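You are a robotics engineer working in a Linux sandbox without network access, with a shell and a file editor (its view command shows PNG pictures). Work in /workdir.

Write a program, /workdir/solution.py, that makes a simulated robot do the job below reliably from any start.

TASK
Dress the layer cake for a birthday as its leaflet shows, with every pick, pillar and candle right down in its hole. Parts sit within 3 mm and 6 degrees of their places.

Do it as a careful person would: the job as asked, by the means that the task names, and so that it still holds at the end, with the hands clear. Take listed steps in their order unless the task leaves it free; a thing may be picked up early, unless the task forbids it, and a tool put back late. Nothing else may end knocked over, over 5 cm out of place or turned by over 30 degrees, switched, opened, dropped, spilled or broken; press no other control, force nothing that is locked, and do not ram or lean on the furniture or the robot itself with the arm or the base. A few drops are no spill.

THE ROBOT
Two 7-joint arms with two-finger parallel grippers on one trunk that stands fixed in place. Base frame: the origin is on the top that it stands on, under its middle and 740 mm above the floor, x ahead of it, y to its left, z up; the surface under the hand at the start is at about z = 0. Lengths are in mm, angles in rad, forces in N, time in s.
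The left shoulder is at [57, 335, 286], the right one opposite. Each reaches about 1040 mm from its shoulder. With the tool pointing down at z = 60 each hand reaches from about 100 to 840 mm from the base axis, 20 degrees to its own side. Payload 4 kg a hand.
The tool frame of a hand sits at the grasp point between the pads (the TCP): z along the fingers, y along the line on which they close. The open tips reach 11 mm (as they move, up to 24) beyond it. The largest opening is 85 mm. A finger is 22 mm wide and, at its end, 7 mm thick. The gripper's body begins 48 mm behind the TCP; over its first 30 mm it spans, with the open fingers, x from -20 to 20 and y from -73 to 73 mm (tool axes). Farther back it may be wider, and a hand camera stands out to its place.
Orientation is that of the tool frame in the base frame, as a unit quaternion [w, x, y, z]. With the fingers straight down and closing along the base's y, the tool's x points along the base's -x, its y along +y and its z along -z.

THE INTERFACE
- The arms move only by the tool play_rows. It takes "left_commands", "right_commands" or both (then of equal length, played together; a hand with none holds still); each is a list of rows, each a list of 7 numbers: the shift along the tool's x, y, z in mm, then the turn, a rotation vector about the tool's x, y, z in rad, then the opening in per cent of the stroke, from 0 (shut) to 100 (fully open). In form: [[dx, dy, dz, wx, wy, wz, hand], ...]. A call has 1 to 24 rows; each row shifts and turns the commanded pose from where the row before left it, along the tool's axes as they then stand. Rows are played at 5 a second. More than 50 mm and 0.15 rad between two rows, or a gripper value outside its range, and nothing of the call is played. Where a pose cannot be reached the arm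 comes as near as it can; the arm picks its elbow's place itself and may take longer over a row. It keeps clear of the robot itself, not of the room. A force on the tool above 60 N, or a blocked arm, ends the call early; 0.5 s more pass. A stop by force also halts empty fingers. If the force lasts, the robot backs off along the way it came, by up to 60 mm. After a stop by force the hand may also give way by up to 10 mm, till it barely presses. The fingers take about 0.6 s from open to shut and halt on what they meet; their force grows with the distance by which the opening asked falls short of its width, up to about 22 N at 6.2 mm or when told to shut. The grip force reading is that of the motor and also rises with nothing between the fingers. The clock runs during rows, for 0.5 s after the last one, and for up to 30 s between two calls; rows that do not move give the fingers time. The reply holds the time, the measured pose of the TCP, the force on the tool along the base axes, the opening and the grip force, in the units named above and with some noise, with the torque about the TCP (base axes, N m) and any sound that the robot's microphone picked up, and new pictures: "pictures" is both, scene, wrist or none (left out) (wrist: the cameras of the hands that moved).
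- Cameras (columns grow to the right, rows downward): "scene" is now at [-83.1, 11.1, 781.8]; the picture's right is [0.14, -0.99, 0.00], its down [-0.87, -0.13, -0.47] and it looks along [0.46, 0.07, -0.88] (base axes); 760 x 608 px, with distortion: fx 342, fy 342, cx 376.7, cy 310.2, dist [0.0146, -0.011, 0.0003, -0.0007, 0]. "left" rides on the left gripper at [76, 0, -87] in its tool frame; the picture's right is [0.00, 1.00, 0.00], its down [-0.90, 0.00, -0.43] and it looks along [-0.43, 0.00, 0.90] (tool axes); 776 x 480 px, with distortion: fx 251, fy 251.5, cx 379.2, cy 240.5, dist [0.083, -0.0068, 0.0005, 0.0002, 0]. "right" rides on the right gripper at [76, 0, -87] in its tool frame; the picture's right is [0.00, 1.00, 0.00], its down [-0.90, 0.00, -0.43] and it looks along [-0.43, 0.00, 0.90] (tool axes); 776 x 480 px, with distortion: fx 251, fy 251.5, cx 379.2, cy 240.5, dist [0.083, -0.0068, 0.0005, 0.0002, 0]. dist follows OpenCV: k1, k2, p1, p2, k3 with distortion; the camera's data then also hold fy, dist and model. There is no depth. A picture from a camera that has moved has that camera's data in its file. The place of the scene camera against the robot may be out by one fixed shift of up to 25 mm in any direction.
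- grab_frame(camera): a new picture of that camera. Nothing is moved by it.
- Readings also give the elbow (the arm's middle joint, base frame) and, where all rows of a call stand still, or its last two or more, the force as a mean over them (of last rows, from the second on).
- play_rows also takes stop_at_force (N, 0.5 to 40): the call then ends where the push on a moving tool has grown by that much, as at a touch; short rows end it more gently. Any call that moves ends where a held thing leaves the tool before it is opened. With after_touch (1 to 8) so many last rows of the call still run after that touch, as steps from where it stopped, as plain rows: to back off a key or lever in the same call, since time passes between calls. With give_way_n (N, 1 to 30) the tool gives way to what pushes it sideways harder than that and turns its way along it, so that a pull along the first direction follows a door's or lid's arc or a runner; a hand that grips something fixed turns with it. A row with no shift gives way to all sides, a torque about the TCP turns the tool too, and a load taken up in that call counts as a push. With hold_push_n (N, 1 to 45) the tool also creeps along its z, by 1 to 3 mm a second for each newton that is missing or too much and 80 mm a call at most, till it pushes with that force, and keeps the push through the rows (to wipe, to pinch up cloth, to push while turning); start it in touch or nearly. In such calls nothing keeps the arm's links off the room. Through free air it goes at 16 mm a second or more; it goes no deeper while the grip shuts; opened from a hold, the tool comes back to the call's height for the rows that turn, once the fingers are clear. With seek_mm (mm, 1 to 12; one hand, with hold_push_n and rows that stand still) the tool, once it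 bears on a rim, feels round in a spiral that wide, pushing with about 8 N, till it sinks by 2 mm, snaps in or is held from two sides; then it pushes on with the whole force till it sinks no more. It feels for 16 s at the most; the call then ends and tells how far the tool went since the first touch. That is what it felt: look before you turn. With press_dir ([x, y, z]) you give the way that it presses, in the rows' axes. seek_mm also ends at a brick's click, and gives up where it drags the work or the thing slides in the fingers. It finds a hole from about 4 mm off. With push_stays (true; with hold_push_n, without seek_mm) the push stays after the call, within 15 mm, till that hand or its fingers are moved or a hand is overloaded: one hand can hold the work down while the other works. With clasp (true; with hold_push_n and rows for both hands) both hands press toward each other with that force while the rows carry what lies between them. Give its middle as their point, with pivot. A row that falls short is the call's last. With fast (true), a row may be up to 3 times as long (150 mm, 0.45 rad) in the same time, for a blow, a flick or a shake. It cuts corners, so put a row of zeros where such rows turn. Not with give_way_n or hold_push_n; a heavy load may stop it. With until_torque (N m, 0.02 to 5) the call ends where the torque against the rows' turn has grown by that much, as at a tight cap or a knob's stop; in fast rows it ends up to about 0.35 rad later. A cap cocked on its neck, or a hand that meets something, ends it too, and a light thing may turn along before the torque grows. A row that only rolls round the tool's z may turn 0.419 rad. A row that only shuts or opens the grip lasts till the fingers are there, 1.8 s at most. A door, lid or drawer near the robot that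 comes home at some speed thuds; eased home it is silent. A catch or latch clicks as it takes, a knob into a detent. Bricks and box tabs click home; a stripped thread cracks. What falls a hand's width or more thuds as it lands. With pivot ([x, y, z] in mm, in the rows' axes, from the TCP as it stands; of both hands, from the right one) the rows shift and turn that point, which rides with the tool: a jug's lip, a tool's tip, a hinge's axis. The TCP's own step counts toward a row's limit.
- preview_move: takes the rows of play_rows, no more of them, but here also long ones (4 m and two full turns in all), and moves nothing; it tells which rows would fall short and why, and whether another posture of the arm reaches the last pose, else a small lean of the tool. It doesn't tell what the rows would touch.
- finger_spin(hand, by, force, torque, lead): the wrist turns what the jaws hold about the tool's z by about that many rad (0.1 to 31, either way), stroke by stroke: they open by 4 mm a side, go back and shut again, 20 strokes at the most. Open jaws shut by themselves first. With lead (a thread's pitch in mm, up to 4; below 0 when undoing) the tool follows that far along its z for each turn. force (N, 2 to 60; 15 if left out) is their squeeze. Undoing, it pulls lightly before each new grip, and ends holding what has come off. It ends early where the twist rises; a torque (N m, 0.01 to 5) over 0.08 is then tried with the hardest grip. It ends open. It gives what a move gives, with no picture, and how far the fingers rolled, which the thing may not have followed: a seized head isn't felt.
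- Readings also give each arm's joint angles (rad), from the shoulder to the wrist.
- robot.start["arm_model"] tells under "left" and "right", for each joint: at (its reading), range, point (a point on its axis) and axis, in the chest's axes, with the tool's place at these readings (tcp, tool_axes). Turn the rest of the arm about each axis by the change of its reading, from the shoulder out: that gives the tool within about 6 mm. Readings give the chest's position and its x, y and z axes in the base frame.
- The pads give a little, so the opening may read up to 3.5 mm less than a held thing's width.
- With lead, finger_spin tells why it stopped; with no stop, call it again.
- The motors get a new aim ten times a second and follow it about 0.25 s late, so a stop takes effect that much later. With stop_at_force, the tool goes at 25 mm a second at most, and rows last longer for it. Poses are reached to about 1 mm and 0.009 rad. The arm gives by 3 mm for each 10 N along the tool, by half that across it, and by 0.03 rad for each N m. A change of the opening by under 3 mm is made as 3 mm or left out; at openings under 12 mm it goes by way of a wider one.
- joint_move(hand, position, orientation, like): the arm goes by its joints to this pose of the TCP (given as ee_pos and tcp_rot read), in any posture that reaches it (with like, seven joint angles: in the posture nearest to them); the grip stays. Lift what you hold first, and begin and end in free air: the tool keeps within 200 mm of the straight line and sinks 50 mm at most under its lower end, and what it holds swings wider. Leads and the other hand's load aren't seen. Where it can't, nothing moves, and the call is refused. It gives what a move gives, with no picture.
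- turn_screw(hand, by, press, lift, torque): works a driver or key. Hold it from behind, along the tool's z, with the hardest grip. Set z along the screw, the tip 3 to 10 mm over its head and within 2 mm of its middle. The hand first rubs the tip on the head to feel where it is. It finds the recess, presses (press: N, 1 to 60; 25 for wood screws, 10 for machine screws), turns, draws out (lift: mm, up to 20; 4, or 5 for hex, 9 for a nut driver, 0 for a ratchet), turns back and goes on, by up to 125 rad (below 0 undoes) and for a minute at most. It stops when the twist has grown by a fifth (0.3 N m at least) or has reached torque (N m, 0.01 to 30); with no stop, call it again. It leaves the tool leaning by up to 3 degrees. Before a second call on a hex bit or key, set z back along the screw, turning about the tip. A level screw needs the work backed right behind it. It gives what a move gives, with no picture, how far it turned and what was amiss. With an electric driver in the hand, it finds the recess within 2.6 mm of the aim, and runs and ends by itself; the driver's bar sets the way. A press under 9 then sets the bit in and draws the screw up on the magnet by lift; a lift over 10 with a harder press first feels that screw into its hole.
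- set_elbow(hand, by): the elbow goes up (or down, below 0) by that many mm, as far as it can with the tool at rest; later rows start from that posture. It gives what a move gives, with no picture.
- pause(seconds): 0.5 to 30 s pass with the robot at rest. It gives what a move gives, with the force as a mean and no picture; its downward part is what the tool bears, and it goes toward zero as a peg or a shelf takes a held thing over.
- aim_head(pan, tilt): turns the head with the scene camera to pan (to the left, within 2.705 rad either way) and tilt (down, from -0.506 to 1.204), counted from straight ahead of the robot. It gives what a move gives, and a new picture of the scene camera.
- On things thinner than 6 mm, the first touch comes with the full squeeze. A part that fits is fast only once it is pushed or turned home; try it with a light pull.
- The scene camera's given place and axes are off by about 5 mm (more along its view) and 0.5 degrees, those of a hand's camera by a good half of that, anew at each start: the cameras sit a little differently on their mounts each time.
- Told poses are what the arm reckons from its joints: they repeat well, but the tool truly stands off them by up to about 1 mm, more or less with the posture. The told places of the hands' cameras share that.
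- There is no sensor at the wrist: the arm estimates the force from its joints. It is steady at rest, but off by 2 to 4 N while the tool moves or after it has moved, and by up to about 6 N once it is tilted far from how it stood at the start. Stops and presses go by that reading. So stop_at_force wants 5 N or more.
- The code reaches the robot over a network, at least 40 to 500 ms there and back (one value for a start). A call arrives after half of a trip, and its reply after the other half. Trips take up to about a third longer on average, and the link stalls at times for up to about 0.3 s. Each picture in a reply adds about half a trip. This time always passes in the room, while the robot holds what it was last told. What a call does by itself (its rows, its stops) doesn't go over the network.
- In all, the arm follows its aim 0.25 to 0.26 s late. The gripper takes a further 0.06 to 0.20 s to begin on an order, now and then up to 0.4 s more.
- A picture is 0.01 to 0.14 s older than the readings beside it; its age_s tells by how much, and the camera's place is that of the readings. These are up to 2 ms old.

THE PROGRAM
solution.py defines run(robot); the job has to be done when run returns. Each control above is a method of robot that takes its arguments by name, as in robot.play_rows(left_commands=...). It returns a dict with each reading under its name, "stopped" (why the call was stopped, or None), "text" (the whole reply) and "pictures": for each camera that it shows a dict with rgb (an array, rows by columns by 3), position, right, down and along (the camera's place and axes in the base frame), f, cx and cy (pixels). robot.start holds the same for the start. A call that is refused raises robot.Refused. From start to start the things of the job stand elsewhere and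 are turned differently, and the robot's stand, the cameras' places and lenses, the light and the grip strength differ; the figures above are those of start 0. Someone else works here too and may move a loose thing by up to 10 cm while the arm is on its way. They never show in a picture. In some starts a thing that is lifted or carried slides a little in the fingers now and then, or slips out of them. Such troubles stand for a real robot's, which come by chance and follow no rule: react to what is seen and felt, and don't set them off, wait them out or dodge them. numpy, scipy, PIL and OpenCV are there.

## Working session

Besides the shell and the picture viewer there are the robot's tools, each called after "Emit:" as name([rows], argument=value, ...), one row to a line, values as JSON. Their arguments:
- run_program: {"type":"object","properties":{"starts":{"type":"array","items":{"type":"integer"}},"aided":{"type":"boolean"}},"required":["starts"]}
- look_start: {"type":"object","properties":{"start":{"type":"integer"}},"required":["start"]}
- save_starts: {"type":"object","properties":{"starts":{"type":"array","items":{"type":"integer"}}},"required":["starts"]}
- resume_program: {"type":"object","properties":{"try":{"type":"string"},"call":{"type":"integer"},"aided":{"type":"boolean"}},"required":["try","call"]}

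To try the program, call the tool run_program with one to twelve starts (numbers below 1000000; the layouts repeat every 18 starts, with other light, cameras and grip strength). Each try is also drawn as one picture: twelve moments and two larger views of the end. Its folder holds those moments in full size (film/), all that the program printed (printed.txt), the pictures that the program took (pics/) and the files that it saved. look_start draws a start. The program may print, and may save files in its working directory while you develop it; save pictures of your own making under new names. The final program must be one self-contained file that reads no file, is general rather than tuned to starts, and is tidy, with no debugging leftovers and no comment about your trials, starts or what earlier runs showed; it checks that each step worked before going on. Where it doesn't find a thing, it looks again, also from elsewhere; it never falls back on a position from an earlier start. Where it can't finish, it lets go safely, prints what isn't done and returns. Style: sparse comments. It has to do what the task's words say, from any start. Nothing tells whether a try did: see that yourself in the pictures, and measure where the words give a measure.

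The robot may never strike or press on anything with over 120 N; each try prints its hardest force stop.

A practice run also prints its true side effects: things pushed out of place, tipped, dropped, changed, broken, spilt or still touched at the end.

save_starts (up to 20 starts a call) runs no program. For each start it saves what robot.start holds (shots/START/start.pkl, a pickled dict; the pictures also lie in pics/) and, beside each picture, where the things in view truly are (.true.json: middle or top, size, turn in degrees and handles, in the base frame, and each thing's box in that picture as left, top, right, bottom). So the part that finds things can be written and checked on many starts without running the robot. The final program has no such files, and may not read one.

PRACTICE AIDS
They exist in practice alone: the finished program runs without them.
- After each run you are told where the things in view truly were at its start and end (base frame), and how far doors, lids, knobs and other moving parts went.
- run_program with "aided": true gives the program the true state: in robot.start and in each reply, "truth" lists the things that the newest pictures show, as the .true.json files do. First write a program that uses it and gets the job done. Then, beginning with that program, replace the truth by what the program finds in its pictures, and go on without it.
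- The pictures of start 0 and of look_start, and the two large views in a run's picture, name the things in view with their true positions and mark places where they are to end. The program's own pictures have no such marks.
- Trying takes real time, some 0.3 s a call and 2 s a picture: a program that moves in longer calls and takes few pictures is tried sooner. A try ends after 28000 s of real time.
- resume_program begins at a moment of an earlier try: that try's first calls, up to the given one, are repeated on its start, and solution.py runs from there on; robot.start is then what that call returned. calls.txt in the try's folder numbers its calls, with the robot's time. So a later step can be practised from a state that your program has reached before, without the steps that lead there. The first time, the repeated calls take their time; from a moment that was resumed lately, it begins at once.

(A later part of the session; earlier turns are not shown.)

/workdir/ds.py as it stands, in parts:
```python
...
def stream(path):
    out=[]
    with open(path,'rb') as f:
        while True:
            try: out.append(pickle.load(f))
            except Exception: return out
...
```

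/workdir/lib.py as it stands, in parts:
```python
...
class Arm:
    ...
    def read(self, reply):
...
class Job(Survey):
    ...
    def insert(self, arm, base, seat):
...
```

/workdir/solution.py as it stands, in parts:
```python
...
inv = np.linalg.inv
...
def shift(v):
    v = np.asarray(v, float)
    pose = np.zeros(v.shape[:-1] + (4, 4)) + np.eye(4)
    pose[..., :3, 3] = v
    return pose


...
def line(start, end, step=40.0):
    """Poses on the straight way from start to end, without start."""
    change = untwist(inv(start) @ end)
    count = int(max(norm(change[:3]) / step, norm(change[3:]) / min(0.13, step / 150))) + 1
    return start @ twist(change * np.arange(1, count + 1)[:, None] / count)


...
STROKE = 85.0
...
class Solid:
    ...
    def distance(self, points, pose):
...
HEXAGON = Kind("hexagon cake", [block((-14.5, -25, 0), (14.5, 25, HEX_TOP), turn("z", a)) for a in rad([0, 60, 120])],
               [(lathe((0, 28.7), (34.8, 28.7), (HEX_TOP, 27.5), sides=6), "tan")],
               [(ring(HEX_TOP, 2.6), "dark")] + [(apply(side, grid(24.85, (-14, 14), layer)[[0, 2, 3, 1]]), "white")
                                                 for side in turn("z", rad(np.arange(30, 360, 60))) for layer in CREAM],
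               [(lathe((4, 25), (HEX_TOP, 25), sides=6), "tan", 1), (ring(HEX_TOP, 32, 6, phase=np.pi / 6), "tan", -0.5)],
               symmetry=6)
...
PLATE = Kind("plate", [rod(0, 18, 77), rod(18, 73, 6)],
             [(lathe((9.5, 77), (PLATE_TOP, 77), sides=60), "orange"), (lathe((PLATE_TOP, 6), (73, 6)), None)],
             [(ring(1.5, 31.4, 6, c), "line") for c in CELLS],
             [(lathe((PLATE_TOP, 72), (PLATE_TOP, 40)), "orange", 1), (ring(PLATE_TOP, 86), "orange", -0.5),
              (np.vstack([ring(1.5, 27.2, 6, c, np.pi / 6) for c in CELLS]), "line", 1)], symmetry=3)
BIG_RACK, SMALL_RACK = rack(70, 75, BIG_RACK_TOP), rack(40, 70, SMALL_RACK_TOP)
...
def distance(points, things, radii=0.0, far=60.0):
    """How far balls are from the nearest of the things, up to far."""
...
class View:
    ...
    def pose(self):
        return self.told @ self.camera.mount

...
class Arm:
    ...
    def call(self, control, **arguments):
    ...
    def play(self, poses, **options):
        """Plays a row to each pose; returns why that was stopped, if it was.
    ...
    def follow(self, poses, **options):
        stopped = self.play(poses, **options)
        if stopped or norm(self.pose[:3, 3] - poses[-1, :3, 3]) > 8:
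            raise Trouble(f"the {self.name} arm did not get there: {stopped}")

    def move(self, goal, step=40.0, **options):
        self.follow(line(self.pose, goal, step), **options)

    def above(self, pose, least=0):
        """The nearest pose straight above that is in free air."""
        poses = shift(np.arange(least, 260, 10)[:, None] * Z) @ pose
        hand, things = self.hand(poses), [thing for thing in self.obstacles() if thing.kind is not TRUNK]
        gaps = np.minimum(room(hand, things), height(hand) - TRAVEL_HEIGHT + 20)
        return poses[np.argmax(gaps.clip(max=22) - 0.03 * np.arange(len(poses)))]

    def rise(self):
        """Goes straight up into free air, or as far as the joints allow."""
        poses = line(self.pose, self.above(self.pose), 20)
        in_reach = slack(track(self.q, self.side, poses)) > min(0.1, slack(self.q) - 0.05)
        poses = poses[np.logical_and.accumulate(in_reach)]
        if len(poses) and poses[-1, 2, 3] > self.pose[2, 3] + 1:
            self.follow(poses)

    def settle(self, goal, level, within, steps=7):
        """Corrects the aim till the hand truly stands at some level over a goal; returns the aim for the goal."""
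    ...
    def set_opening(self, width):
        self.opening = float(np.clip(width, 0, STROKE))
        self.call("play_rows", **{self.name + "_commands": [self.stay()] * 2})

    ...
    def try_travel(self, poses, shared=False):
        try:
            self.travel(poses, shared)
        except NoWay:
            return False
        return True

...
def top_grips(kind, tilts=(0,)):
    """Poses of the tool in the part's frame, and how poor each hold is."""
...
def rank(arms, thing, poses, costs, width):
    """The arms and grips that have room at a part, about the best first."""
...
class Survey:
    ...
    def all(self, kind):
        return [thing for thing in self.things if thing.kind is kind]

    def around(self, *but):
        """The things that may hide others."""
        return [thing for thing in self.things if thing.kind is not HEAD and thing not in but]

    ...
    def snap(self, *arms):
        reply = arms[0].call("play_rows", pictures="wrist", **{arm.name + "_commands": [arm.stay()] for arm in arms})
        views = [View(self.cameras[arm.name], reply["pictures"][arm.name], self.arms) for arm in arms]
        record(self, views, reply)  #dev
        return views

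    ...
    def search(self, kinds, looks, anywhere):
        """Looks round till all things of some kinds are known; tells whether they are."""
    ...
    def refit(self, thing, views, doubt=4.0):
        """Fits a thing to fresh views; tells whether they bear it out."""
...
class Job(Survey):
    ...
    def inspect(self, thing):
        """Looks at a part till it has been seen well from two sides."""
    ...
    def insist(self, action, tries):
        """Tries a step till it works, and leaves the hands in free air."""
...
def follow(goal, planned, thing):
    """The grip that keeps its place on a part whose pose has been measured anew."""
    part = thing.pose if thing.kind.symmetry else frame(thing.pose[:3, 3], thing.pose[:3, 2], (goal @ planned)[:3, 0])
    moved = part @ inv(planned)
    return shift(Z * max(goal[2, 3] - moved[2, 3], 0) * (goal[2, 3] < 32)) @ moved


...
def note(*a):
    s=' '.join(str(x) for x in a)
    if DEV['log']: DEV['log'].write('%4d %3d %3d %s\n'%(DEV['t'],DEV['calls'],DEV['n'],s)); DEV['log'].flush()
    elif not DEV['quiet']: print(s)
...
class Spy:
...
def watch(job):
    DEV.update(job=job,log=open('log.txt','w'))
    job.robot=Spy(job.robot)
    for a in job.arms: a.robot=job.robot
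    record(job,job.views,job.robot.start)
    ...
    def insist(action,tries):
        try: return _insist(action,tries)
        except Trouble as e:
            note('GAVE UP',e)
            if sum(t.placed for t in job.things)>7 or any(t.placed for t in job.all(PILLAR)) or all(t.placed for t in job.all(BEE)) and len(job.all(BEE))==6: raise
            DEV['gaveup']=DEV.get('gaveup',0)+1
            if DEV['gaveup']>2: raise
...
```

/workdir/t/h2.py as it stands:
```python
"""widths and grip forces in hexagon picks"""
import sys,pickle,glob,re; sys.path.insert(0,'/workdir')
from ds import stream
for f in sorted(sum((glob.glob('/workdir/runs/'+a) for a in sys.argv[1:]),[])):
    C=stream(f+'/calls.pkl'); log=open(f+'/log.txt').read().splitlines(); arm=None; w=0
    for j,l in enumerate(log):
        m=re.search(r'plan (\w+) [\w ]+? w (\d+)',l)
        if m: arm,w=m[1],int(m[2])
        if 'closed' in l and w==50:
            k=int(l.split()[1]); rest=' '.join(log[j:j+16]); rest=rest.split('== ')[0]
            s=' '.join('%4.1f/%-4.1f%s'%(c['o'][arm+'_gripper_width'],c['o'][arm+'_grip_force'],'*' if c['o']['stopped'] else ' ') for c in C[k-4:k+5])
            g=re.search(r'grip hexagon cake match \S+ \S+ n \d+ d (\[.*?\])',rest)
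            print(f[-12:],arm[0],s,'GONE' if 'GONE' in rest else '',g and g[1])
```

```bash
cd /workdir && sed -i "s/c\['o'\]\[arm+'_gripper_width'\],c\['o'\]\[arm+'_grip_force'\],'\*' if c\['o'\]\['stopped'\]/c['o'].get(arm+'_gripper_width',0),c['o'].get(arm+'_grip_force',0),'*' if c['o'].get('stopped')/" t/h2.py && python t/h2.py '030*' '029*' '028*' '027*' | cut -c1-170
```

```text
027_start114 r 58.8/0.1   51.7/0.2   48.8/0.9   44.9/2.3   44.9/2.7   44.9/1.9   44.9/2.0   44.9/2.8   44.9/2.6    [ 1.3 -0.3 -1.1]
027_start114 l 58.8/0.1   51.7/0.1   48.8/1.1   44.9/2.8   44.9/2.4   44.9/2.6   44.9/2.5   44.9/2.6   44.9/1.6    [-0.3 -0.6 -0.2]
027_start114 l 58.8/0.0   51.7/0.1   48.8/0.5   44.9/3.0   44.9/1.9   44.9/3.1   44.9/2.8   44.9/2.3   44.9/2.1    [ 0.2 -0.5 -0.4]
027_start115 l 58.7/0.2   51.9/0.0   48.8/7.5   46.0/2.2   46.0/1.5   46.0/1.6   46.0/1.6   46.0/1.1   46.0/1.4    [-0.2  0.4 -1. ]
027_start115 l 59.2/0.0   51.9/0.1   47.3/0.8   46.9/2.6 * 46.0/1.8   46.0/2.0   46.0/1.5   46.0/1.7   46.0/1.8    [-0.1 -0.5  0.8]
027_start115 l 59.2/0.1   51.9/0.0   47.5/1.8   54.3/0.0 * 45.5/2.0   45.5/1.7   45.5/1.8   45.5/1.8   45.5/1.8    [ 1.   0.3 -0.2]
027_start116 l 59.3/0.2   51.9/0.0   48.8/0.5 * 45.6/2.3   45.6/1.9   45.6/1.6   45.6/1.8   45.6/2.2   45.6/2.1    [ 1.3  0.6 -0.3]
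027_start116 l 59.7/0.1   52.3/0.2   49.1/1.0   45.6/1.8   45.6/0.6   45.6/0.8   45.6/1.6   45.6/1.8   45.6/1.4    [-0.8  0.3 -0.1]
027_start116 l 59.7/0.1   52.3/0.0   49.1/0.4   44.9/2.0   44.9/1.6   44.9/2.0   44.9/2.1   44.9/1.9   44.9/1.7    [ 0.3 -0.4 -0.6]
027_start118 l 58.8/0.1   51.6/0.1   48.9/0.3   44.1/3.0   44.1/2.7   44.1/2.4   43.5/2.7   43.5/2.6   44.1/2.9    [-0.3 -0.8 -0.7]
027_start118 l 58.8/0.0   51.6/0.1   49.2/1.5   46.5/5.9 * 45.3/2.1   45.3/1.8   45.3/2.0   45.3/1.9   45.3/1.8    [1.3 0.4 6.5]
027_start118 l 59.1/0.0   52.5/0.1   48.9/0.8   43.5/3.1   43.5/3.2   43.5/3.4   43.5/2.9   43.5/2.6   43.5/2.8    [-1.5  0.6  0.3]
027_start130 l 58.8/0.0   51.6/0.0   49.2/1.8   45.6/2.1   45.6/1.4   45.6/1.5   45.6/1.2   45.6/1.5   45.6/1.5    [-0.4 -0.6  2. ]
027_start130 l 59.5/0.1   52.3/0.1   48.7/1.2   45.1/2.0   45.1/1.3   45.1/1.4   45.1/1.4   45.1/1.2   45.1/1.0    [ 0.4 -0.5  0.7]
027_start130 l 59.3/0.0   52.3/0.1   48.5/1.3   45.1/2.5   45.1/2.4   45.1/1.3   45.1/2.3   45.1/1.6   45.1/1.7    [-0.2  0.  -0.1]
027_start131 l 58.8/0.0   52.2/0.1   49.2/0.8   44.8/2.7   44.8/2.0   44.8/1.5   44.8/1.9   44.8/1.5   44.8/1.4    [ 0.  -0.4 -0.8]
027_start131 l 58.8/0.0   52.9/0.2   48.8/1.4   44.8/1.9   44.8/1.8   44.8/1.1   44.8/2.0   44.8/1.4   44.8/2.0    [-0.7  1.  -0.2]
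027_start131 l 59.6/0.2   52.9/0.1   49.2/1.6   45.1/2.6   44.8/1.8   44.8/1.5   44.8/1.7   44.8/1.7   44.8/1.7    [-1.3 -0.7  0.4]
028_start117 l 58.9/0.0   52.1/0.1   49.0/1.0   44.8/2.2   44.8/1.5   44.8/1.2   44.8/1.7   44.8/1.0   44.8/2.3    [ 0.7  0.1 -1.1]
028_start117 l 58.9/0.1   52.1/0.0   49.0/0.9   45.2/2.6   44.8/2.3   44.8/2.0   44.8/2.7   44.8/1.8   44.8/2.0    [ 0.6 -0.5 -0.9]
028_start117 l 58.9/0.0   52.1/0.1   49.0/1.2   44.5/2.3   44.5/2.3   44.5/2.5   44.5/2.4   44.5/2.6   44.5/1.8    [ 1.8 -0.1 -0.8]
028_start119 l 58.7/0.2   52.1/0.0   47.1/1.3   44.8/2.3   44.8/2.0   44.8/2.1   44.8/1.5   44.8/2.0   44.8/1.6    [-1.7 -0.5 -1. ]
028_start119 l 58.7/0.0   52.1/0.1   47.7/3.5   51.1/1.9 * 45.2/1.4   45.2/1.7   45.2/1.4   45.2/1.2   45.2/1.0    [ 0.9 -0.7  0. ]
028_start119 r 59.7/0.1   52.8/0.0   49.2/1.4   44.8/2.4   44.8/1.9   44.8/1.4   44.8/1.9   44.8/1.9   44.8/1.5    [ 1.1  0.3 -1. ]
028_start120 r 58.8/0.0   52.1/0.0   49.2/0.8   46.3/4.2 * 45.6/1.2   45.6/1.6   45.6/1.4   45.6/1.7   45.6/0.9    [ 1.  -0.5 -0. ]
028_start120 r 59.5/0.0   52.8/0.0   49.2/1.7   47.5/8.0 * 45.1/2.0   45.1/1.9   45.1/1.9   45.1/2.3   45.1/1.9    [ 0.1 -0.7 -0. ]
028_start120 l 58.8/0.1   52.1/0.1   49.2/1.2   45.6/1.6 * 45.6/1.7   45.1/1.6   45.1/1.8   45.1/1.5   45.1/1.1    [-0.4  0.4  0.2]
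028_start121 l 59.3/0.0   52.1/0.1   47.1/1.2   45.6/3.1 * 45.6/2.3   45.6/1.9   45.6/2.0   45.6/2.4   45.6/1.8    [ 0.8  0.4 -0.3]
028_start121 l 58.7/0.1   51.7/0.0   49.2/0.9   45.6/1.9   45.6/1.6   45.6/1.5   45.6/1.7   45.6/1.9   45.6/1.9    [-0.8  0.3 -0.1]
028_start121 r 58.7/0.1   51.7/0.0   49.2/2.2   46.0/2.6   45.6/1.5   46.0/1.8   45.6/1.9   46.0/1.9   45.6/2.1    [0.2 0.3 0.4]
028_start123 l 58.8/0.1   52.0/0.1   49.2/0.1 * 46.0/0.8 * 46.0/1.1   46.0/0.8   46.0/0.7   46.0/0.6   46.0/1.2    [ 0.4  0.4 -0.8]
028_start123 l 59.6/0.0   52.4/0.1   48.8/1.0   46.0/1.4 * 46.0/1.2   46.0/1.0   46.0/1.1   46.0/1.5   46.0/1.2    [ 0.4  0.3 -1.1]
028_start123 l 58.8/0.0   52.0/0.1   46.4/17.9  46.0/1.5 * 46.0/0.7   46.0/1.0   46.0/1.0   46.0/1.0   46.0/1.0    [-0.1 -0.4 -1.1]
028_start128 l 58.9/0.0   52.0/0.0   48.8/0.1 * 46.0/2.9 * 45.6/1.7   45.6/1.1   45.6/1.2   45.6/1.3   45.6/1.4    [-0.4  0.5 -0.5]
028_start128 l 59.6/0.0   52.8/0.0   49.6/1.9   46.8/1.7 * 45.6/5.3 * 45.6/0.1 * 45.6/0.1   45.6/0.1   45.6/0.1   GONE [-0.3  0.5 -5.6]
028_start128 l 59.6/0.0   52.8/0.0   49.2/1.0   45.2/1.6 * 45.2/1.8   45.2/2.0   45.2/1.6   45.2/1.5   45.2/1.5    [ 2.   0.2 -2.1]
028_start128 l 58.9/0.1   51.6/0.1   47.2/1.3   44.8/2.2   44.8/1.8   44.8/2.2   44.8/1.9   44.8/2.2   44.8/1.7    [ 0.5  0.5 -0.6]
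029_start117 l 59.7/0.0   52.8/0.1   49.0/0.9   44.8/2.5   44.8/2.6   44.8/2.2   44.8/1.5   44.8/1.8   44.8/1.6    [ 1.1 -0.3 -0.5]
029_start117 l 58.9/0.0   52.1/0.0   49.8/0.9   44.5/2.4   44.5/2.4   44.5/2.2   44.5/2.3   44.5/1.9   44.5/2.3    [ 0.3 -0.2 -1. ]
029_start117 l 59.3/0.0   52.1/0.1   43.3/11.6  46.0/2.0   45.6/2.1   45.6/2.3   46.0/2.0   45.6/2.0   46.0/2.5    [ 1.8 -0.1 -0.4]
029_start128 l 58.9/0.1   52.0/0.1   47.2/1.8   44.8/1.9   44.8/1.9   44.8/1.7   44.8/2.1   44.8/2.1   44.8/1.5    [ 0.2 -0.2 -0.7]
029_start128 l 58.9/0.1   52.0/0.1   49.6/1.1   43.6/2.9   43.6/3.1   43.6/3.0   43.6/3.4   43.6/3.1   43.6/2.8    [ 1.  -0.5 -1. ]
029_start128 l 59.6/0.0   52.4/0.1   49.2/1.5   44.4/3.3   44.0/2.5   44.0/2.0   44.0/2.3   44.0/2.5   44.0/2.3    [-0.1  0.7 -1.2]
029_start135 l 58.9/0.1   51.9/0.0   49.1/1.0   46.0/1.4 * 46.0/1.0   46.0/0.8   46.0/1.0   46.0/1.2   46.0/1.3    [ 0.6 -0.5 -0.3]
029_start135 l 58.9/0.1   51.9/0.1   49.5/0.9   43.7/3.2   43.7/2.7   43.7/2.9   43.7/3.1   43.7/3.2   43.7/2.6    [-0.   0.  -0.4]
029_start135 l 59.3/0.1   52.3/0.0   48.8/1.8   43.7/2.5   43.7/3.0   43.7/3.0   43.7/2.6   43.7/2.7   43.7/2.7    [ 1.6 -0.3 -0.3]
029_start139 l 59.6/0.1   52.4/0.1   48.8/0.9   46.1/2.7   45.5/1.5   45.5/1.1   45.5/1.4   45.5/1.9   45.5/1.1    [ 0.7  0.3 -0.6]
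029_start139 l 58.9/0.0   51.7/0.0   49.1/1.3   46.4/1.7   46.1/1.3   46.1/1.2   46.1/1.3   46.1/1.3   46.1/1.0    [-0.5 -0.  -0.8]
029_start139 l 58.9/0.0   52.0/0.2   49.1/1.4 * 46.1/2.1   45.5/1.5   45.5/1.8   45.5/2.1   45.5/2.0   46.1/2.0    [ 0.5 -0.6 -1.2]
029_start146 l 58.8/0.0   51.9/0.0   48.9/0.0 * 44.8/2.5   46.8/0.2   45.2/0.0 * 45.2/0.0   45.2/0.1   45.2/0.0   GONE [ 2.2 -0.  -0.4]
029_start146 l 59.2/0.0   52.4/0.1   48.9/0.6   45.6/2.0   45.6/1.5   45.6/1.9   45.6/1.6   45.6/1.8   45.6/1.6    [ 0.8 -0.4 -1. ]
029_start146 l 59.6/0.1   52.4/0.0   48.9/0.7   44.8/2.7   44.8/2.0   44.8/1.9   44.8/2.6   44.8/2.1   44.8/1.9    [ 0.1 -0.4 -0.6]
029_start146 l 58.8/0.1   51.9/0.1   50.4/0.0   47.6/6.4 * 45.6/1.7   45.6/2.2   45.6/1.9   45.6/1.5   45.6/1.7    [-0.5  0.2 -0.5]
029_start156 r 59.2/0.0   52.5/0.0   48.8/0.6   45.6/2.0   45.6/1.6   45.6/2.6   45.6/2.3   45.6/2.0   45.6/2.1    [ 0.2 -0.4 -0.5]
029_start156 r 59.5/0.1   52.5/0.1   49.6/2.1   45.1/2.8   45.1/2.1   45.1/2.1   45.1/2.7   45.1/2.6   45.1/1.9    [ 0.9  0.1 -0.8]
029_start156 l 59.2/0.1   52.0/0.1   49.3/0.0 * 45.6/2.1   45.1/2.2   45.1/2.3   45.1/2.4   45.1/1.7 * 45.1/2.3    [-1.4 -0.6  6. ]
030_start148 l 59.3/0.1   52.1/0.1   47.5/12.3  45.6/1.8   45.6/1.1   45.6/1.3   45.6/1.6   45.6/1.3   45.6/1.4    [-1.6 -0.3 -0.7]
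030_start148 l 58.8/0.1   52.1/0.0   49.7/0.8   45.6/2.2   45.1/2.1   45.1/1.4   45.1/1.9   45.1/1.8   45.1/1.7    [ 1.9 -0.5 -0.4]
030_start148 l 59.5/0.1   52.3/0.0   49.2/0.7   46.1/1.8   46.1/1.6   46.1/1.5   46.1/2.0   46.1/1.4   46.1/1.4    [ 0.7  0.7 -0.5]
030_start149 l 58.8/0.0   52.0/0.1   49.2/0.1 * 45.2/2.6   45.2/1.8   45.2/2.5   45.2/2.1   45.2/1.8   45.2/2.5    [ 0.3  0.5 -0.2]
030_start149 l 59.2/0.1   52.0/0.1   47.2/0.8   45.2/1.9   45.2/2.4   45.2/2.3   45.2/2.0   45.2/1.9   45.2/1.8    [-0.   0.  -0.4]
030_start149 l 59.5/0.0   52.5/0.1   49.2/2.2   46.5/2.5 * 45.5/0.0   45.5/0.0   45.5/0.1   45.5/0.0    0.0/0.0   GONE [-0.6  0.8  1.1]
030_start149 l 59.5/0.0   52.5/0.1   49.5/1.9   46.8/2.9 * 44.8/0.1 * 44.8/0.1   44.8/0.0   44.8/0.0   44.8/0.0   GONE [ 0.7 -0.  -0.6]
030_start149 l 59.5/0.1   52.8/0.1   49.5/2.0   46.8/2.1 * 45.5/0.1   45.5/0.1   45.5/0.2   45.5/0.1    0.0/0.0   GONE [ 4.9 -0.9 -2.8]
030_start149 l 59.5/0.1   52.5/0.1   49.2/1.3   45.2/2.4   44.8/2.5   44.8/1.3   44.8/2.1   44.8/1.6   44.8/1.8    [0.  0.  0.2]
030_start151 l 58.9/0.1   52.0/0.1   49.3/0.5   44.8/1.6   44.8/1.5   44.8/1.7   44.8/1.5   44.8/1.4   44.8/1.9    [-0.2  0.1 -0.5]
030_start151 l 58.9/0.0   51.5/0.1   49.3/0.7   44.8/2.3   44.8/1.9   44.8/1.6   44.8/1.7   44.8/1.5   44.8/1.4 *  [ 1.3 -0.9  2.3]
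030_start151 l 58.9/0.0   51.5/0.1   49.3/0.6   45.6/1.3   45.1/1.5   45.1/1.1   45.1/1.5   45.1/1.7   45.1/1.2    [ 1.  -0.1 -0.3]
030_start153 l 59.1/0.1   52.1/0.0   48.7/0.0 * 46.8/2.8 * 45.1/2.3   45.1/1.8   45.1/2.2   45.1/1.8   45.1/2.4    [0.5 0.6 2.3]
030_start153 l 59.1/0.0   52.4/0.1   48.7/1.3   45.9/1.0 * 45.9/1.6   45.9/1.6   45.9/1.6   45.9/1.2   45.9/2.0    [ 0.4 -0.4 -1.2]
030_start153 l 58.8/0.1   51.5/0.0   45.1/12.0  45.6/3.2   45.1/1.7   45.1/1.9   45.1/2.4   45.1/2.2   45.1/2.0    [ 2.1 -0.  -0. ]
030_start158 l 58.7/0.1   52.1/0.0   49.6/0.5   45.6/2.1 * 45.6/1.2   45.6/1.2   45.6/1.1   45.6/1.3   45.6/1.2    [-0.2 -1.  -0.2]
030_start158 l 59.7/0.0   52.4/0.1   48.8/1.2   46.0/2.8 * 45.6/1.7   45.6/1.5   45.6/1.4   45.6/1.4   45.6/1.4    [-0.6 -0.2 -0.4]
030_start158 l 58.7/0.1   51.7/0.0   49.2/0.7   46.4/0.1 * 46.4/0.1   46.4/0.0   46.4/0.1   46.4/0.1    0.0/0.0   GONE [-1.7 -0.1 15. ]
030_start158 l 59.3/0.1   52.4/0.1   48.5/0.0   40.9/14.9  46.0/0.4 * 46.0/1.0   46.0/0.7   45.6/1.1   45.6/0.0   GONE [ 0.7  0.  15.2]
030_start161 l 58.9/0.1   52.1/0.0   48.6/0.1   44.8/0.1   44.8/0.1   44.8/0.2   44.8/0.1   44.8/0.0    0.0/0.0   GONE [-1.4 -0.4  0.8]
030_start161 l 58.9/0.1   52.1/0.0   49.8/0.6   45.2/2.4   45.2/2.5   45.2/2.5   45.2/2.3   45.2/1.9   45.2/2.1    [ 0.2 -0.2  2.1]
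030_start161 l 59.3/0.0   52.1/0.0   50.2/0.0 * 45.6/1.6   45.6/1.9   45.6/1.6   45.6/2.4   45.6/1.6   45.6/2.4    [-0.1 -0.9 -1. ]
030_start161 l 59.7/0.0   52.8/0.1   49.0/0.7   45.2/2.6   45.2/1.4   45.2/2.0   45.2/2.6   45.2/2.4   45.2/2.1    [ 0.1  0.  -0.2]
```

```bash
cd /workdir && cat build.py && ls . src t | head -150 | tr '\n' ' ' && cat src/*dev* 2>/dev/null | head -150
```

```text
import glob,sys,re
src=''.join(open(f).read() for f in sorted(glob.glob('/workdir/src/[a-y]_*.py')))
dev=src+'\n\n'+open('/workdir/xlog.py').read()
open('/workdir/lib.py','w').write(dev)
mode=sys.argv[1] if len(sys.argv)>1 else ''
if mode=='dev': open('/workdir/solution.py','w').write(dev+''.join(open(f).read() for f in sys.argv[2:]))
if mode=='final': open('/workdir/solution.py','w').write(''.join(l for l in src.splitlines(True) if not l.rstrip().endswith('#dev')).rstrip('\n')+'\n')
.: __pycache__ build.py cal1.py dev.py dry.py ds.py fake.py geo.py hv.py ins.py kin.py lib.py m0.py pics rp.py runs shots solution.py src src_019 src_020 src_024 src_025 src_026 src_027 src_028 src_029 src_030 src_c5 start0 sub.py sv.py t v vv.py x1.py x2.py x3.py x4.py x5.py x6.py x7.py x8.py xlog.py  src: a_math.py b_kin.py c_things.py d_view.py e_arm.py f_plan.py g_survey.py h_job.py  t: at.py b1.py b2.py b3.py b4.py b5.py b6.py b7.py b8.py bl.py c1.py c2.py c3.py c4.py c5.py c6.py c7.py c8.py cl.py d1.py d10.py d11.py d2.py d3.py d4.py d5.py d6.py d7.py d8.py d9.py dry_10.txt dry_11.txt dry_6.txt dry_7.txt dry_8.txt dry_9.txt dryall.sh e1.py e2.py e3.py e30.py e31.py e4.py e5.py e6.py e7.py e8.py e9.py f1.py f2.py f3.py f4.py f5.py f6.py f7.py f8.py g1.py g2.py g3.py g4.py g5.py g6.py g7.py g8.py h1.py h2.py k1.py k2.py k3.py k4.py k5.py l1.py lf.py lf2.py lf3.py lf4.py log.pkl lying.pkl mkset.py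 o1.txt o2.txt p1.py p2.py p3.py p4.py p5.py p6.py pr.py q1.py q10.py q11.py q12.py q13.py 
```

```bash
cd /workdir && python - <<'E'
import sys; sys.path.insert(0,'/workdir')
from ds import stream
import re
f='/workdir/runs/030_start149'
C=stream(f+'/calls.pkl'); log=open(f+'/log.txt').read().splitlines()
for j,l in enumerate(log):
    if 'GONE' in l: print(l[:150])
ks=[int(l.split()[1]) for l in log if 'GONE' in l]
k=ks[0]
for c in C[k-9:k+1]:
    o=c['o']; print(c['n'],c['k'],{a:(len(b),b[-1][-1]) if isinstance(b,list) else b for a,b in c['a'].items()}, o.get('time'),o.get('left_gripper_width'),o.get('left_grip_force'),o.get('left_ft_force'),o.get('stopped'))
print(C[k-4]['o'].get('text'))
E
```

```text
1625 1075 241   GONE at [ 159.8 -329.3  134.9] yaw -150 tilt 0
1658 1093 246   GONE at [ 158.3 -324.9  133.4] yaw -148 tilt 0
1691 1111 251   GONE at [ 155.5 -322.8  135. ] yaw -147 tilt 1
1067 play_rows {'left_commands': (5, 69.41176470588235), 'stop_at_force': 6} 1615.9 59.5 0.1 [0.4, 0.2, 1.5] None
1068 play_rows {'left_commands': (1, 69.41176470588235)} 1616.6 59.5 0.1 [0.5, 0.1, 1.3] None
1069 play_rows {'left_commands': (1, 69.41176470588235)} 1617.4 59.5 0.0 [0.1, -0.6, 2.5] None
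1070 play_rows {'left_commands': (2, 61.1764705882353)} 1618.5 52.5 0.1 [-0.7, -1.3, 1.7] None
1071 play_rows {'left_commands': (2, 57.05882352941177)} 1619.5 49.2 2.2 [-0.6, -1.3, 2.0] None
1072 play_rows {'left_commands': (2, 52.94117647058823)} 1621.2 46.5 2.5 [0.3, 0.1, 0.5] stopped in row 2 (left hand): the held thing left the tool; the commanded pose is now the measured one
1073 play_rows {'left_commands': (6, 52.94117647058823)} 1623.1 45.5 0.0 [0.4, 1.2, -0.7] None
1074 play_rows {'left_commands': (4, 52.94117647058823)} 1624.5 45.5 0.0 [0.7, -1.1, 0.0] None
1075 play_rows {'pictures': 'wrist', 'left_commands': (1, 52.94117647058823)} 1625.2 45.5 0.1 [0.2, -1.0, 1.1] None
1076 play_rows {'left_commands': (15, 52.94117647058823)} 1631.3 45.5 0.0 [-1.0, 2.2, 2.2] None
None
```

```bash
cd /workdir && cat xlog.py && cat x8.py | head -60
```

```text
import pickle,time,traceback,os
np.set_printoptions(precision=1,suppress=True,linewidth=200)
DEV=dict(job=None,truth=[],t=0,log=None,n=0,calls=0,quiet=False)
def note(*a):
    s=' '.join(str(x) for x in a)
    if DEV['log']: DEV['log'].write('%4d %3d %3d %s\n'%(DEV['t'],DEV['calls'],DEV['n'],s)); DEV['log'].flush()
    elif not DEV['quiet']: print(s)
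def kname(kind): return next(k for k,v in globals().items() if v is kind)
def record(S,views,reply):
    if not DEV['log']: return
    for w in views:
        d={k:v for k,v in vars(w).items() if k not in('rgb','colours','camera','raw')}
        d.update(camera=w.camera.name,jpg=cv2.imencode('.jpg',w.raw[...,::-1],[cv2.IMWRITE_JPEG_QUALITY,97,cv2.IMWRITE_JPEG_SAMPLING_FACTOR,cv2.IMWRITE_JPEG_SAMPLING_FACTOR_444])[1])
        st=dict(view=d,cams={k:dict(vars(c)) for k,c in S.cameras.items()},things=[(kname(t.kind),t.pose.copy(),t.placed) for t in S.things],
                arms=[dict(pose=a.pose,q=a.q,width=a.width,grip=a.grip,held=S.things.index(a.held) if a.held in S.things else None) for a in S.arms],truth=reply.get('truth'),t=DEV['t'])
        with open('views.pkl','ab') as f: pickle.dump(st,f)
        DEV['n']+=1
def change(a,b,kind):
    return 'd %s %s'%(apply(b,kind.centre[None])[0]-apply(a,kind.centre[None])[0],np.degrees(a[:3,:3]@untwist(inv(a)@b)[3:]))
def truth(th):
    c=th.centre; s='at %s yaw %.0f tilt %.0f'%(c,np.degrees(yaw_of(th.pose)),np.degrees(np.arccos(th.pose[2,2].clip(-1,1))))
    tr=[t for t in DEV['truth'] or [] if t['name'].split()[-1]==th.kind.name.split()[-1] and t['name']!='layer cake']
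    if tr:
        t=min(tr,key=lambda t:norm(c-t['centre']))
        if norm(c-t['centre'])<40: s+=' TRUE %s yaw %s tilt %s'%(np.array(t['centre'])-c,t['yaw'],t['tilt'])
    return s
class Spy:
    def __init__(s,r): s.r=r; s.Refused=r.Refused; s.start=r.start
    def __getattr__(s,k):
        def f(**a):
            try: o=getattr(s.r,k)(**a)
            except s.Refused as e: note('REFUSED',k,e); raise
            DEV['calls']+=1; DEV['t']=o.get('time',DEV['t'])
            if o.get('truth'): DEV['truth']=o['truth']
            with open('calls.pkl','ab') as fh: pickle.dump(dict(n=DEV['calls'],k=k,a=a,o={x:o[x] for x in o if x not in('pictures','truth','text','arm_model')},aims=[x.aim for x in DEV['job'].arms]),fh)
            if DEV['calls']>=DEV.get('limit',1e9): raise KeyboardInterrupt
            if o.get('stopped'):
                note('STOP',k,o['stopped'][:90])
                if 'blocked' in o['stopped'] or 'force' in o['stopped'] and 'asked' not in o['stopped']:
                    note('   at',{x:o[x] for x in o if x.endswith(('ee_pos','angles','ft_force'))},{x:a[x] for x in a if x in('position','like')})
                    DEV['job'].overview()
            for l in o.get('text','').splitlines():
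                if l.lower().startswith(('sound','heard','microphone')) or 'thud' in l: note('SOUND',l[:150])
            return o
        return f
def watch(job):
    DEV.update(job=job,log=open('log.txt','w'))
    job.robot=Spy(job.robot)
    for a in job.arms: a.robot=job.robot
    record(job,job.views,job.robot.start)
def surveyed(job):
    note('SURVEYED missing',[k.name for k in job.missing()],'cpu',round(time.process_time()))
    for c in job.cameras.values(): note(c.name,untwist(c.mount)*[1,1,1,1e3,1e3,1e3])
    if os.path.exists('/workdir/ONLY_SURVEY'): raise Trouble('survey only')
    _insist=job.insist
    def insist(action,tries):
        try: return _insist(action,tries)
        except Trouble as e:
            note('GAVE UP',e)
            if sum(t.placed for t in job.things)>7 or any(t.placed for t in job.all(PILLAR)) or all(t.placed for t in job.all(BEE)) and len(job.all(BEE))==6: raise
            DEV['gaveup']=DEV.get('gaveup',0)+1
            if DEV['gaveup']>2: raise
    if DEV['truth']: job.insist=insist

DEV['limit']=57
_run=run
def run(robot):
    try: _run(robot)
    except KeyboardInterrupt: print('limit')
```

```bash
cd /workdir && python - <<'E'
import sys; sys.path.insert(0,'/workdir')
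from ds import stream
import lib
for f,rng in (('030_start149',range(236,256)),):
    V=stream('/workdir/runs/'+f+'/views.pkl')
    for i in rng:
        for t in V[i]['truth'] or []:
            if t['name'].endswith('cake') and t['name']!='layer cake' and t['centre'][2]<100: print(i,V[i]['t'],V[i]['view']['camera'],t)
E
ls runs/030_start149; cat runs/030_start158/printed.txt | tail -5
```

```text
236 1587.5 scene {'name': 'hexagon cake', 'centre': [160.0, -330.0, 18.0], 'size': [50.0, 58.0, 36.0], 'yaw': 0.0, 'tilt': 0, 'foot_top_z': [0.0, 36.0]}
237 1591.9 left {'name': 'hexagon cake', 'centre': [160.0, -330.0, 18.0], 'size': [50.0, 58.0, 36.0], 'yaw': 0.0, 'tilt': 0, 'foot_top_z': [0.0, 36.0]}
238 1607.9 left {'name': 'hexagon cake', 'centre': [160.0, -330.0, 18.0], 'size': [50.0, 58.0, 36.0], 'yaw': 0.0, 'tilt': 0, 'foot_top_z': [0.0, 36.0]}
239 1611.0 left {'name': 'hexagon cake', 'centre': [160.0, -330.0, 18.0], 'size': [50.0, 58.0, 36.0], 'yaw': 0.0, 'tilt': 0, 'foot_top_z': [0.0, 36.0]}
240 1625.2 left {'name': 'hexagon cake', 'centre': [160.0, -325.0, 18.0], 'size': [50.0, 58.0, 36.0], 'yaw': 2.0, 'tilt': 0, 'foot_top_z': [0.0, 36.0]}
241 1631.3 scene {'name': 'hexagon cake', 'centre': [160.0, -325.0, 18.0], 'size': [50.0, 58.0, 36.0], 'yaw': 2.0, 'tilt': 0, 'foot_top_z': [0.0, 36.0]}
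242 1637.6 left {'name': 'hexagon cake', 'centre': [160.0, -325.0, 18.0], 'size': [50.0, 58.0, 36.0], 'yaw': 2.0, 'tilt': 0, 'foot_top_z': [0.0, 36.0]}
243 1643.1 left {'name': 'hexagon cake', 'centre': [160.0, -325.0, 18.0], 'size': [50.0, 58.0, 36.0], 'yaw': 2.0, 'tilt': 0, 'foot_top_z': [0.0, 36.0]}
244 1646.3 left {'name': 'hexagon cake', 'centre': [160.0, -325.0, 18.0], 'size': [50.0, 58.0, 36.0], 'yaw': 2.0, 'tilt': 0, 'foot_top_z': [0.0, 36.0]}
245 1658.0 left {'name': 'hexagon cake', 'centre': [157.0, -323.0, 18.0], 'size': [50.0, 58.0, 36.0], 'yaw': 3.0, 'tilt': 0, 'foot_top_z': [0.0, 36.0]}
246 1664.0 scene {'name': 'hexagon cake', 'centre': [157.0, -323.0, 18.0], 'size': [50.0, 58.0, 36.0], 'yaw': 3.0, 'tilt': 0, 'foot_top_z': [0.0, 36.0]}
247 1670.2 left {'name': 'hexagon cake', 'centre': [157.0, -323.0, 18.0], 'size': [50.0, 58.0, 36.0], 'yaw': 3.0, 'tilt': 0, 'foot_top_z': [0.0, 36.0]}
248 1676.8 left {'name': 'hexagon cake', 'centre': [157.0, -323.0, 18.0], 'size': [50.0, 58.0, 36.0], 'yaw': 3.0, 'tilt': 0, 'foot_top_z': [0.0, 36.0]}
249 1679.9 left {'name': 'hexagon cake', 'centre': [157.0, -323.0, 18.0], 'size': [50.0, 58.0, 36.0], 'yaw': 3.0, 'tilt': 0, 'foot_top_z': [0.0, 36.0]}
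250 1691.1 left {'name': 'hexagon cake', 'centre': [156.0, -322.0, 18.0], 'size': [50.0, 58.0, 36.0], 'yaw': 3.0, 'tilt': 0, 'foot_top_z': [0.0, 36.0]}
251 1697.2 scene {'name': 'hexagon cake', 'centre': [156.0, -322.0, 18.0], 'size': [50.0, 58.0, 36.0], 'yaw': 3.0, 'tilt': 0, 'foot_top_z': [0.0, 36.0]}
252 1701.9 left {'name': 'hexagon cake', 'centre': [156.0, -322.0, 18.0], 'size': [50.0, 58.0, 36.0], 'yaw': 3.0, 'tilt': 0, 'foot_top_z': [0.0, 36.0]}
253 1709.3 left {'name': 'hexagon cake', 'centre': [156.0, -322.0, 18.0], 'size': [50.0, 58.0, 36.0], 'yaw': 3.0, 'tilt': 0, 'foot_top_z': [0.0, 36.0]}
254 1712.4 left {'name': 'hexagon cake', 'centre': [156.0, -322.0, 18.0], 'size': [50.0, 58.0, 36.0], 'yaw': 3.0, 'tilt': 0, 'foot_top_z': [0.0, 36.0]}
calls.pkl
calls.txt
film
film.png
log.txt
pics
printed.txt
solution.py
views.pkl
Not done: hexagon cake, hive, holder, candle (no hexagon cake is to be seen).
```

```bash
cd /workdir && cat > x9.py <<'E'

PLANS=[[(52,),(48.5,),(45,)],[(45,)],[(52,),(48.5,),(45,),(42,)],[(51,),(44,)],[tuple(np.arange(58,43.5,-1.0))],[(53,),(50,),(47,),(44,)],[(52,),(42,)],[(54,51,48,45)]]
def run(robot):
    job=Job(robot); watch(job)
    job.insist(job.get_bearings,4)
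    job.insist(lambda: job.search([PLATE,BIG_RACK,SMALL_RACK,HEXAGON],6,False),2)
    thing=max(job.all(HEXAGON),key=lambda p: distance(p.centre,job.around(p)))
    job.inspect(thing)
    poses,costs=top_grips(HEXAGON)
    for arm,goal in rank(job.arms,thing,thing.pose@poses,costs,58):
        arm.opening=59
        if arm.try_travel(np.array([arm.above(goal,75),goal])): break
    planned=inv(goal)@thing.pose
    def act(ws):
        r=arm.call('play_rows',**{arm.name+'_commands':[[0.0]*6+[100*float(w)/STROKE] for w in (ws if len(ws)>1 else ws*2)]})
        arm.opening=float(ws[-1])
        return '%4.1f/%-4.1f%s'%(arm.width,r[arm.name+'_grip_force'],'*' if r['stopped'] else ' ')
    for cycle in range(32):
        k=cycle%len(PLANS)
        if cycle%4==0 or moved:
            arm.move(shift(50*Z)@goal,20)
            job.refit(thing,job.snap(arm)); goal=follow(goal,planned,thing)
            arm.move(shift(12*Z)@goal,8)
            aim=arm.settle(goal,12,0.7)
            arm.follow(line(arm.aim,aim,4))
            arm.settle(goal,0,0.35,2); aim=arm.aim
        s=[act(ws) for ws in PLANS[k]]
        s+=['|',act((arm.opening,))]
        arm.play(line(arm.aim,shift(6*Z)@aim,3))
        s+=['up',act((arm.opening,))]
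        arm.play(line(arm.aim,aim,2))
        arm.set_opening(59)
        moved='*' in ' '.join(s)
        note('CYCLE',k,' '.join(s),'force',arm.force)
    arm.move(shift(50*Z)@goal,20); job.snap(arm); arm.rise()
E
python build.py dev x9.py && tail -3 solution.py
```

```text
        moved='*' in ' '.join(s)
        note('CYCLE',k,' '.join(s),'force',arm.force)
    arm.move(shift(50*Z)@goal,20); job.snap(arm); arm.rise()
```

Emit:
run_program(starts=[149,158,161,128], aided=true)

```text
start 149: the program ran to its end; ended at 429 s after 334 calls; force stops 0; side effects: none; picture: runs/031_start149/film.png
truly, at the start (base frame, mm): layer cake middle [285.0, 10.0, 39.0], turned -90.0 degrees; cake pillar middle [319.0, 400.0, 11.0], turned 81.0 degrees; cake pillar middle [307.0, 265.0, 50.0], turned -90.0 degrees; cake pillar middle [336.0, 210.0, 11.0], turned -21.0 degrees; honeycomb plate middle [482.0, 371.0, 37.0], turned 58.0 degrees; hexagon cake middle [126.0, -158.0, 18.0], turned -93.0 degrees; candle holder middle [331.0, -178.0, 8.0], turned 81.0 degrees; birthday candle middle [334.0, -209.0, 36.0], turned -105.0 degrees; hexagon cake middle [24.0, -176.0, 18.0], turned 62.0 degrees; candle holder middle [311.0, -113.0, 9.0], turned 164.0 degrees; birthday candle middle [322.0, -258.0, 36.0], turned -105.0 degrees; hexagon cake middle [160.0, -330.0, 18.0], turned 0.0 degrees; candle holder middle [233.0, -316.0, 8.0], turned -178.0 degrees; birthday candle middle [309.0, -306.0, 36.0], turned -105.0 degrees; sugar bee middle [242.0, 466.0, 6.0], turned 72.0 degrees; sugar bee middle [122.0, 309.0, 19.0], turned 171.0 degrees
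truly, at the end (base frame, mm): layer cake middle [285.0, 10.0, 39.0], turned -90.0 degrees; cake pillar middle [307.0, 265.0, 50.0], turned -90.0 degrees; cake pillar middle [336.0, 210.0, 11.0], turned -21.0 degrees; hexagon cake middle [126.0, -158.0, 18.0], turned -93.0 degrees; candle holder middle [331.0, -178.0, 8.0], turned 81.0 degrees; birthday candle middle [334.0, -209.0, 36.0], turned -105.0 degrees; hexagon cake middle [20.0, -174.0, 18.0], turned 62.0 degrees; candle holder middle [311.0, -113.0, 9.0], turned 164.0 degrees; birthday candle middle [322.0, -258.0, 36.0], turned -105.0 degrees; hexagon cake middle [160.0, -330.0, 18.0], turned 0.0 degrees; candle holder middle [233.0, -316.0, 8.0], turned -178.0 degrees; birthday candle middle [309.0, -306.0, 36.0], turned -105.0 degrees; sugar bee middle [122.0, 309.0, 19.0], turned 171.0 degrees; sugar bee middle [361.0, 202.0, 6.0], turned -5.0 degrees; sugar bee middle [439.0, 114.0, 9.0], turned 31.0 degrees; sugar bee middle [34.0, 216.0, 6.0], turned 63.0 degrees

start 158: the program ran to its end; ended at 486 s after 381 calls; force stops 0; side effects: none; picture: runs/031_start158/film.png
truly, at the start (base frame, mm): layer cake middle [335.0, -40.0, 39.0], turned -90.0 degrees; cake pillar middle [423.0, 361.0, 11.0], turned 161.0 degrees; cake pillar middle [355.0, 219.0, 50.0], turned -88.0 degrees; cake pillar middle [337.0, 117.0, 11.0], turned -80.0 degrees; honeycomb plate middle [475.0, 207.0, 37.0], turned -89.0 degrees; hexagon cake middle [142.0, -183.0, 18.0], turned 116.0 degrees; candle holder middle [435.0, -301.0, 8.0], turned -10.0 degrees; birthday candle middle [375.0, -246.0, 36.0], turned -93.0 degrees; hexagon cake middle [256.0, -319.0, 18.0], turned -90.0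 degrees; candle holder middle [416.0, -406.0, 8.0], turned 5.0 degrees; birthday candle middle [372.0, -296.0, 36.0], turned -93.0 degrees; hexagon cake middle [266.0, -420.0, 18.0], turned -93.0 degrees; candle holder middle [165.0, -301.0, 8.0], turned 132.0 degrees; birthday candle middle [369.0, -346.0, 36.0], turned -93.0 degrees; sugar bee middle [344.0, 356.0, 8.0], turned 70.0 degrees; sugar bee middle [178.0, -11.0, 6.0], turned -169.0 degrees
truly, at the end (base frame, mm): layer cake middle [335.0, -40.0, 39.0], turned -90.0 degrees; cake pillar middle [423.0, 361.0, 11.0], turned 161.0 degrees; cake pillar middle [355.0, 219.0, 50.0], turned -88.0 degrees; cake pillar middle [337.0, 117.0, 11.0], turned -80.0 degrees; honeycomb plate middle [475.0, 207.0, 37.0], turned -89.0 degrees; hexagon cake middle [140.0, -192.0, 18.0], turned 113.0 degrees; candle holder middle [435.0, -301.0, 8.0], turned -10.0 degrees; birthday candle middle [375.0, -246.0, 36.0], turned -93.0 degrees; hexagon cake middle [256.0, -319.0, 18.0], turned -90.0 degrees; candle holder middle [416.0, -406.0, 8.0], turned 5.0 degrees; birthday candle middle [372.0, -296.0, 36.0], turned -93.0 degrees; hexagon cake middle [266.0, -420.0, 18.0], turned -93.0 degrees; candle holder middle [165.0, -301.0, 8.0], turned 132.0 degrees; birthday candle middle [369.0, -346.0, 36.0], turned -93.0 degrees; sugar bee middle [344.0, 356.0, 8.0], turned 70.0 degrees; sugar bee middle [178.0, -11.0, 6.0], turned -169.0 degrees

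start 161: the program ran to its end; ended at 474 s after 333 calls; force stops 0; side effects: none; picture: runs/031_start161/film.png
truly, at the start (base frame, mm): layer cake middle [335.0, 10.0, 39.0], turned -90.0 degrees; cake pillar middle [388.0, 357.0, 11.0], turned 94.0 degrees; cake pillar middle [445.0, 355.0, 11.0], turned 147.0 degrees; cake pillar middle [414.0, 189.0, 11.0], turned -14.0 degrees; honeycomb plate middle [558.0, 321.0, 37.0], turned -159.0 degrees; hexagon cake middle [196.0, -162.0, 18.0], turned -97.0 degrees; candle holder middle [178.0, -252.0, 8.0], turned 48.0 degrees; birthday candle middle [411.0, -209.0, 36.0], turned -100.0 degrees; hexagon cake middle [269.0, -252.0, 18.0], turned -95.0 degrees; candle holder middle [167.0, -64.0, 8.0], turned 101.0 degrees; birthday candle middle [402.0, -259.0, 36.0], turned -100.0 degrees; hexagon cake middle [84.0, -237.0, 18.0], turned 87.0 degrees; candle holder middle [470.0, -324.0, 8.0], turned -155.0 degrees; birthday candle middle [393.0, -308.0, 36.0], turned -100.0 degrees; sugar bee middle [154.0, 188.0, 8.0], turned -131.0 degrees; sugar bee middle [310.0, 401.0, 8.0], turned -153.0 degrees
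truly, at the end (base frame, mm): layer cake middle [335.0, 10.0, 39.0], turned -90.0 degrees; cake pillar middle [388.0, 357.0, 11.0], turned 94.0 degrees; cake pillar middle [445.0, 355.0, 11.0], turned 147.0 degrees; cake pillar middle [414.0, 189.0, 11.0], turned -14.0 degrees; honeycomb plate middle [558.0, 321.0, 37.0], turned -159.0 degrees; hexagon cake middle [209.0, -159.0, 18.0], turned -96.0 degrees; candle holder middle [178.0, -252.0, 8.0], turned 48.0 degrees; birthday candle middle [411.0, -209.0, 36.0], turned -100.0 degrees; hexagon cake middle [269.0, -252.0, 18.0], turned -95.0 degrees; candle holder middle [167.0, -64.0, 8.0], turned 101.0 degrees; birthday candle middle [402.0, -259.0, 36.0], turned -100.0 degrees; hexagon cake middle [84.0, -237.0, 18.0], turned 87.0 degrees; candle holder middle [470.0, -324.0, 8.0], turned -155.0 degrees; birthday candle middle [393.0, -308.0, 36.0], turned -100.0 degrees; sugar bee middle [154.0, 188.0, 8.0], turned -131.0 degrees; sugar bee middle [310.0, 401.0, 8.0], turned -153.0 degrees

start 128: the program ran to its end; ended at 507 s after 370 calls; force stops 0; side effects: party cell broken; picture: runs/031_start128/film.png
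truly, at the start (base frame, mm): layer cake middle [373.0, 11.0, 39.0], turned -88.0 degrees; cake pillar middle [434.0, 313.0, 11.0], turned -172.0 degrees; cake pillar middle [357.0, 265.0, 50.0], turned -90.0 degrees; cake pillar middle [357.0, 210.0, 50.0], turned -90.0 degrees; honeycomb plate middle [529.0, 282.0, 37.0], turned -90.0 degrees; hexagon cake middle [179.0, -149.0, 18.0], turned -119.0 degrees; candle holder middle [423.0, -332.0, 8.0], turned 102.0 degrees; birthday candle middle [363.0, -165.0, 36.0], turned -89.0 degrees; hexagon cake middle [189.0, -279.0, 18.0], turned -14.0 degrees; candle holder middle [504.0, -226.0, 8.0], turned -70.0 degrees; birthday candle middle [364.0, -215.0, 36.0], turned -89.0 degrees; hexagon cake middle [289.0, -351.0, 18.0], turned -150.0 degrees; candle holder middle [409.0, -251.0, 8.0], turned -167.0 degrees; birthday candle middle [364.0, -265.0, 36.0], turned -89.0 degrees; sugar bee middle [264.0, 75.0, 10.0], turned -70.0 degrees; sugar bee middle [354.0, 355.0, 6.0], turned 85.0 degrees
truly, at the end (base frame, mm): layer cake middle [373.0, 11.0, 39.0], turned -88.0 degrees; cake pillar middle [434.0, 313.0, 11.0], turned -172.0 degrees; cake pillar middle [357.0, 265.0, 50.0], turned -90.0 degrees; cake pillar middle [357.0, 210.0, 50.0], turned -90.0 degrees; honeycomb plate middle [529.0, 282.0, 37.0], turned -90.0 degrees; hexagon cake middle [175.0, -147.0, 18.0], turned -116.0 degrees; candle holder middle [423.0, -332.0, 8.0], turned 102.0 degrees; birthday candle middle [363.0, -165.0, 36.0], turned -89.0 degrees; hexagon cake middle [189.0, -279.0, 18.0], turned -14.0 degrees; candle holder middle [504.0, -226.0, 8.0], turned -70.0 degrees; birthday candle middle [364.0, -215.0, 36.0], turned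 -89.0 degrees; hexagon cake middle [289.0, -351.0, 18.0], turned -150.0 degrees; candle holder middle [409.0, -251.0, 8.0], turned -167.0 degrees; birthday candle middle [364.0, -265.0, 36.0], turned -89.0 degrees; sugar bee middle [264.0, 75.0, 10.0], turned -70.0 degrees; sugar bee middle [354.0, 355.0, 6.0], turned 85.0 degrees
```

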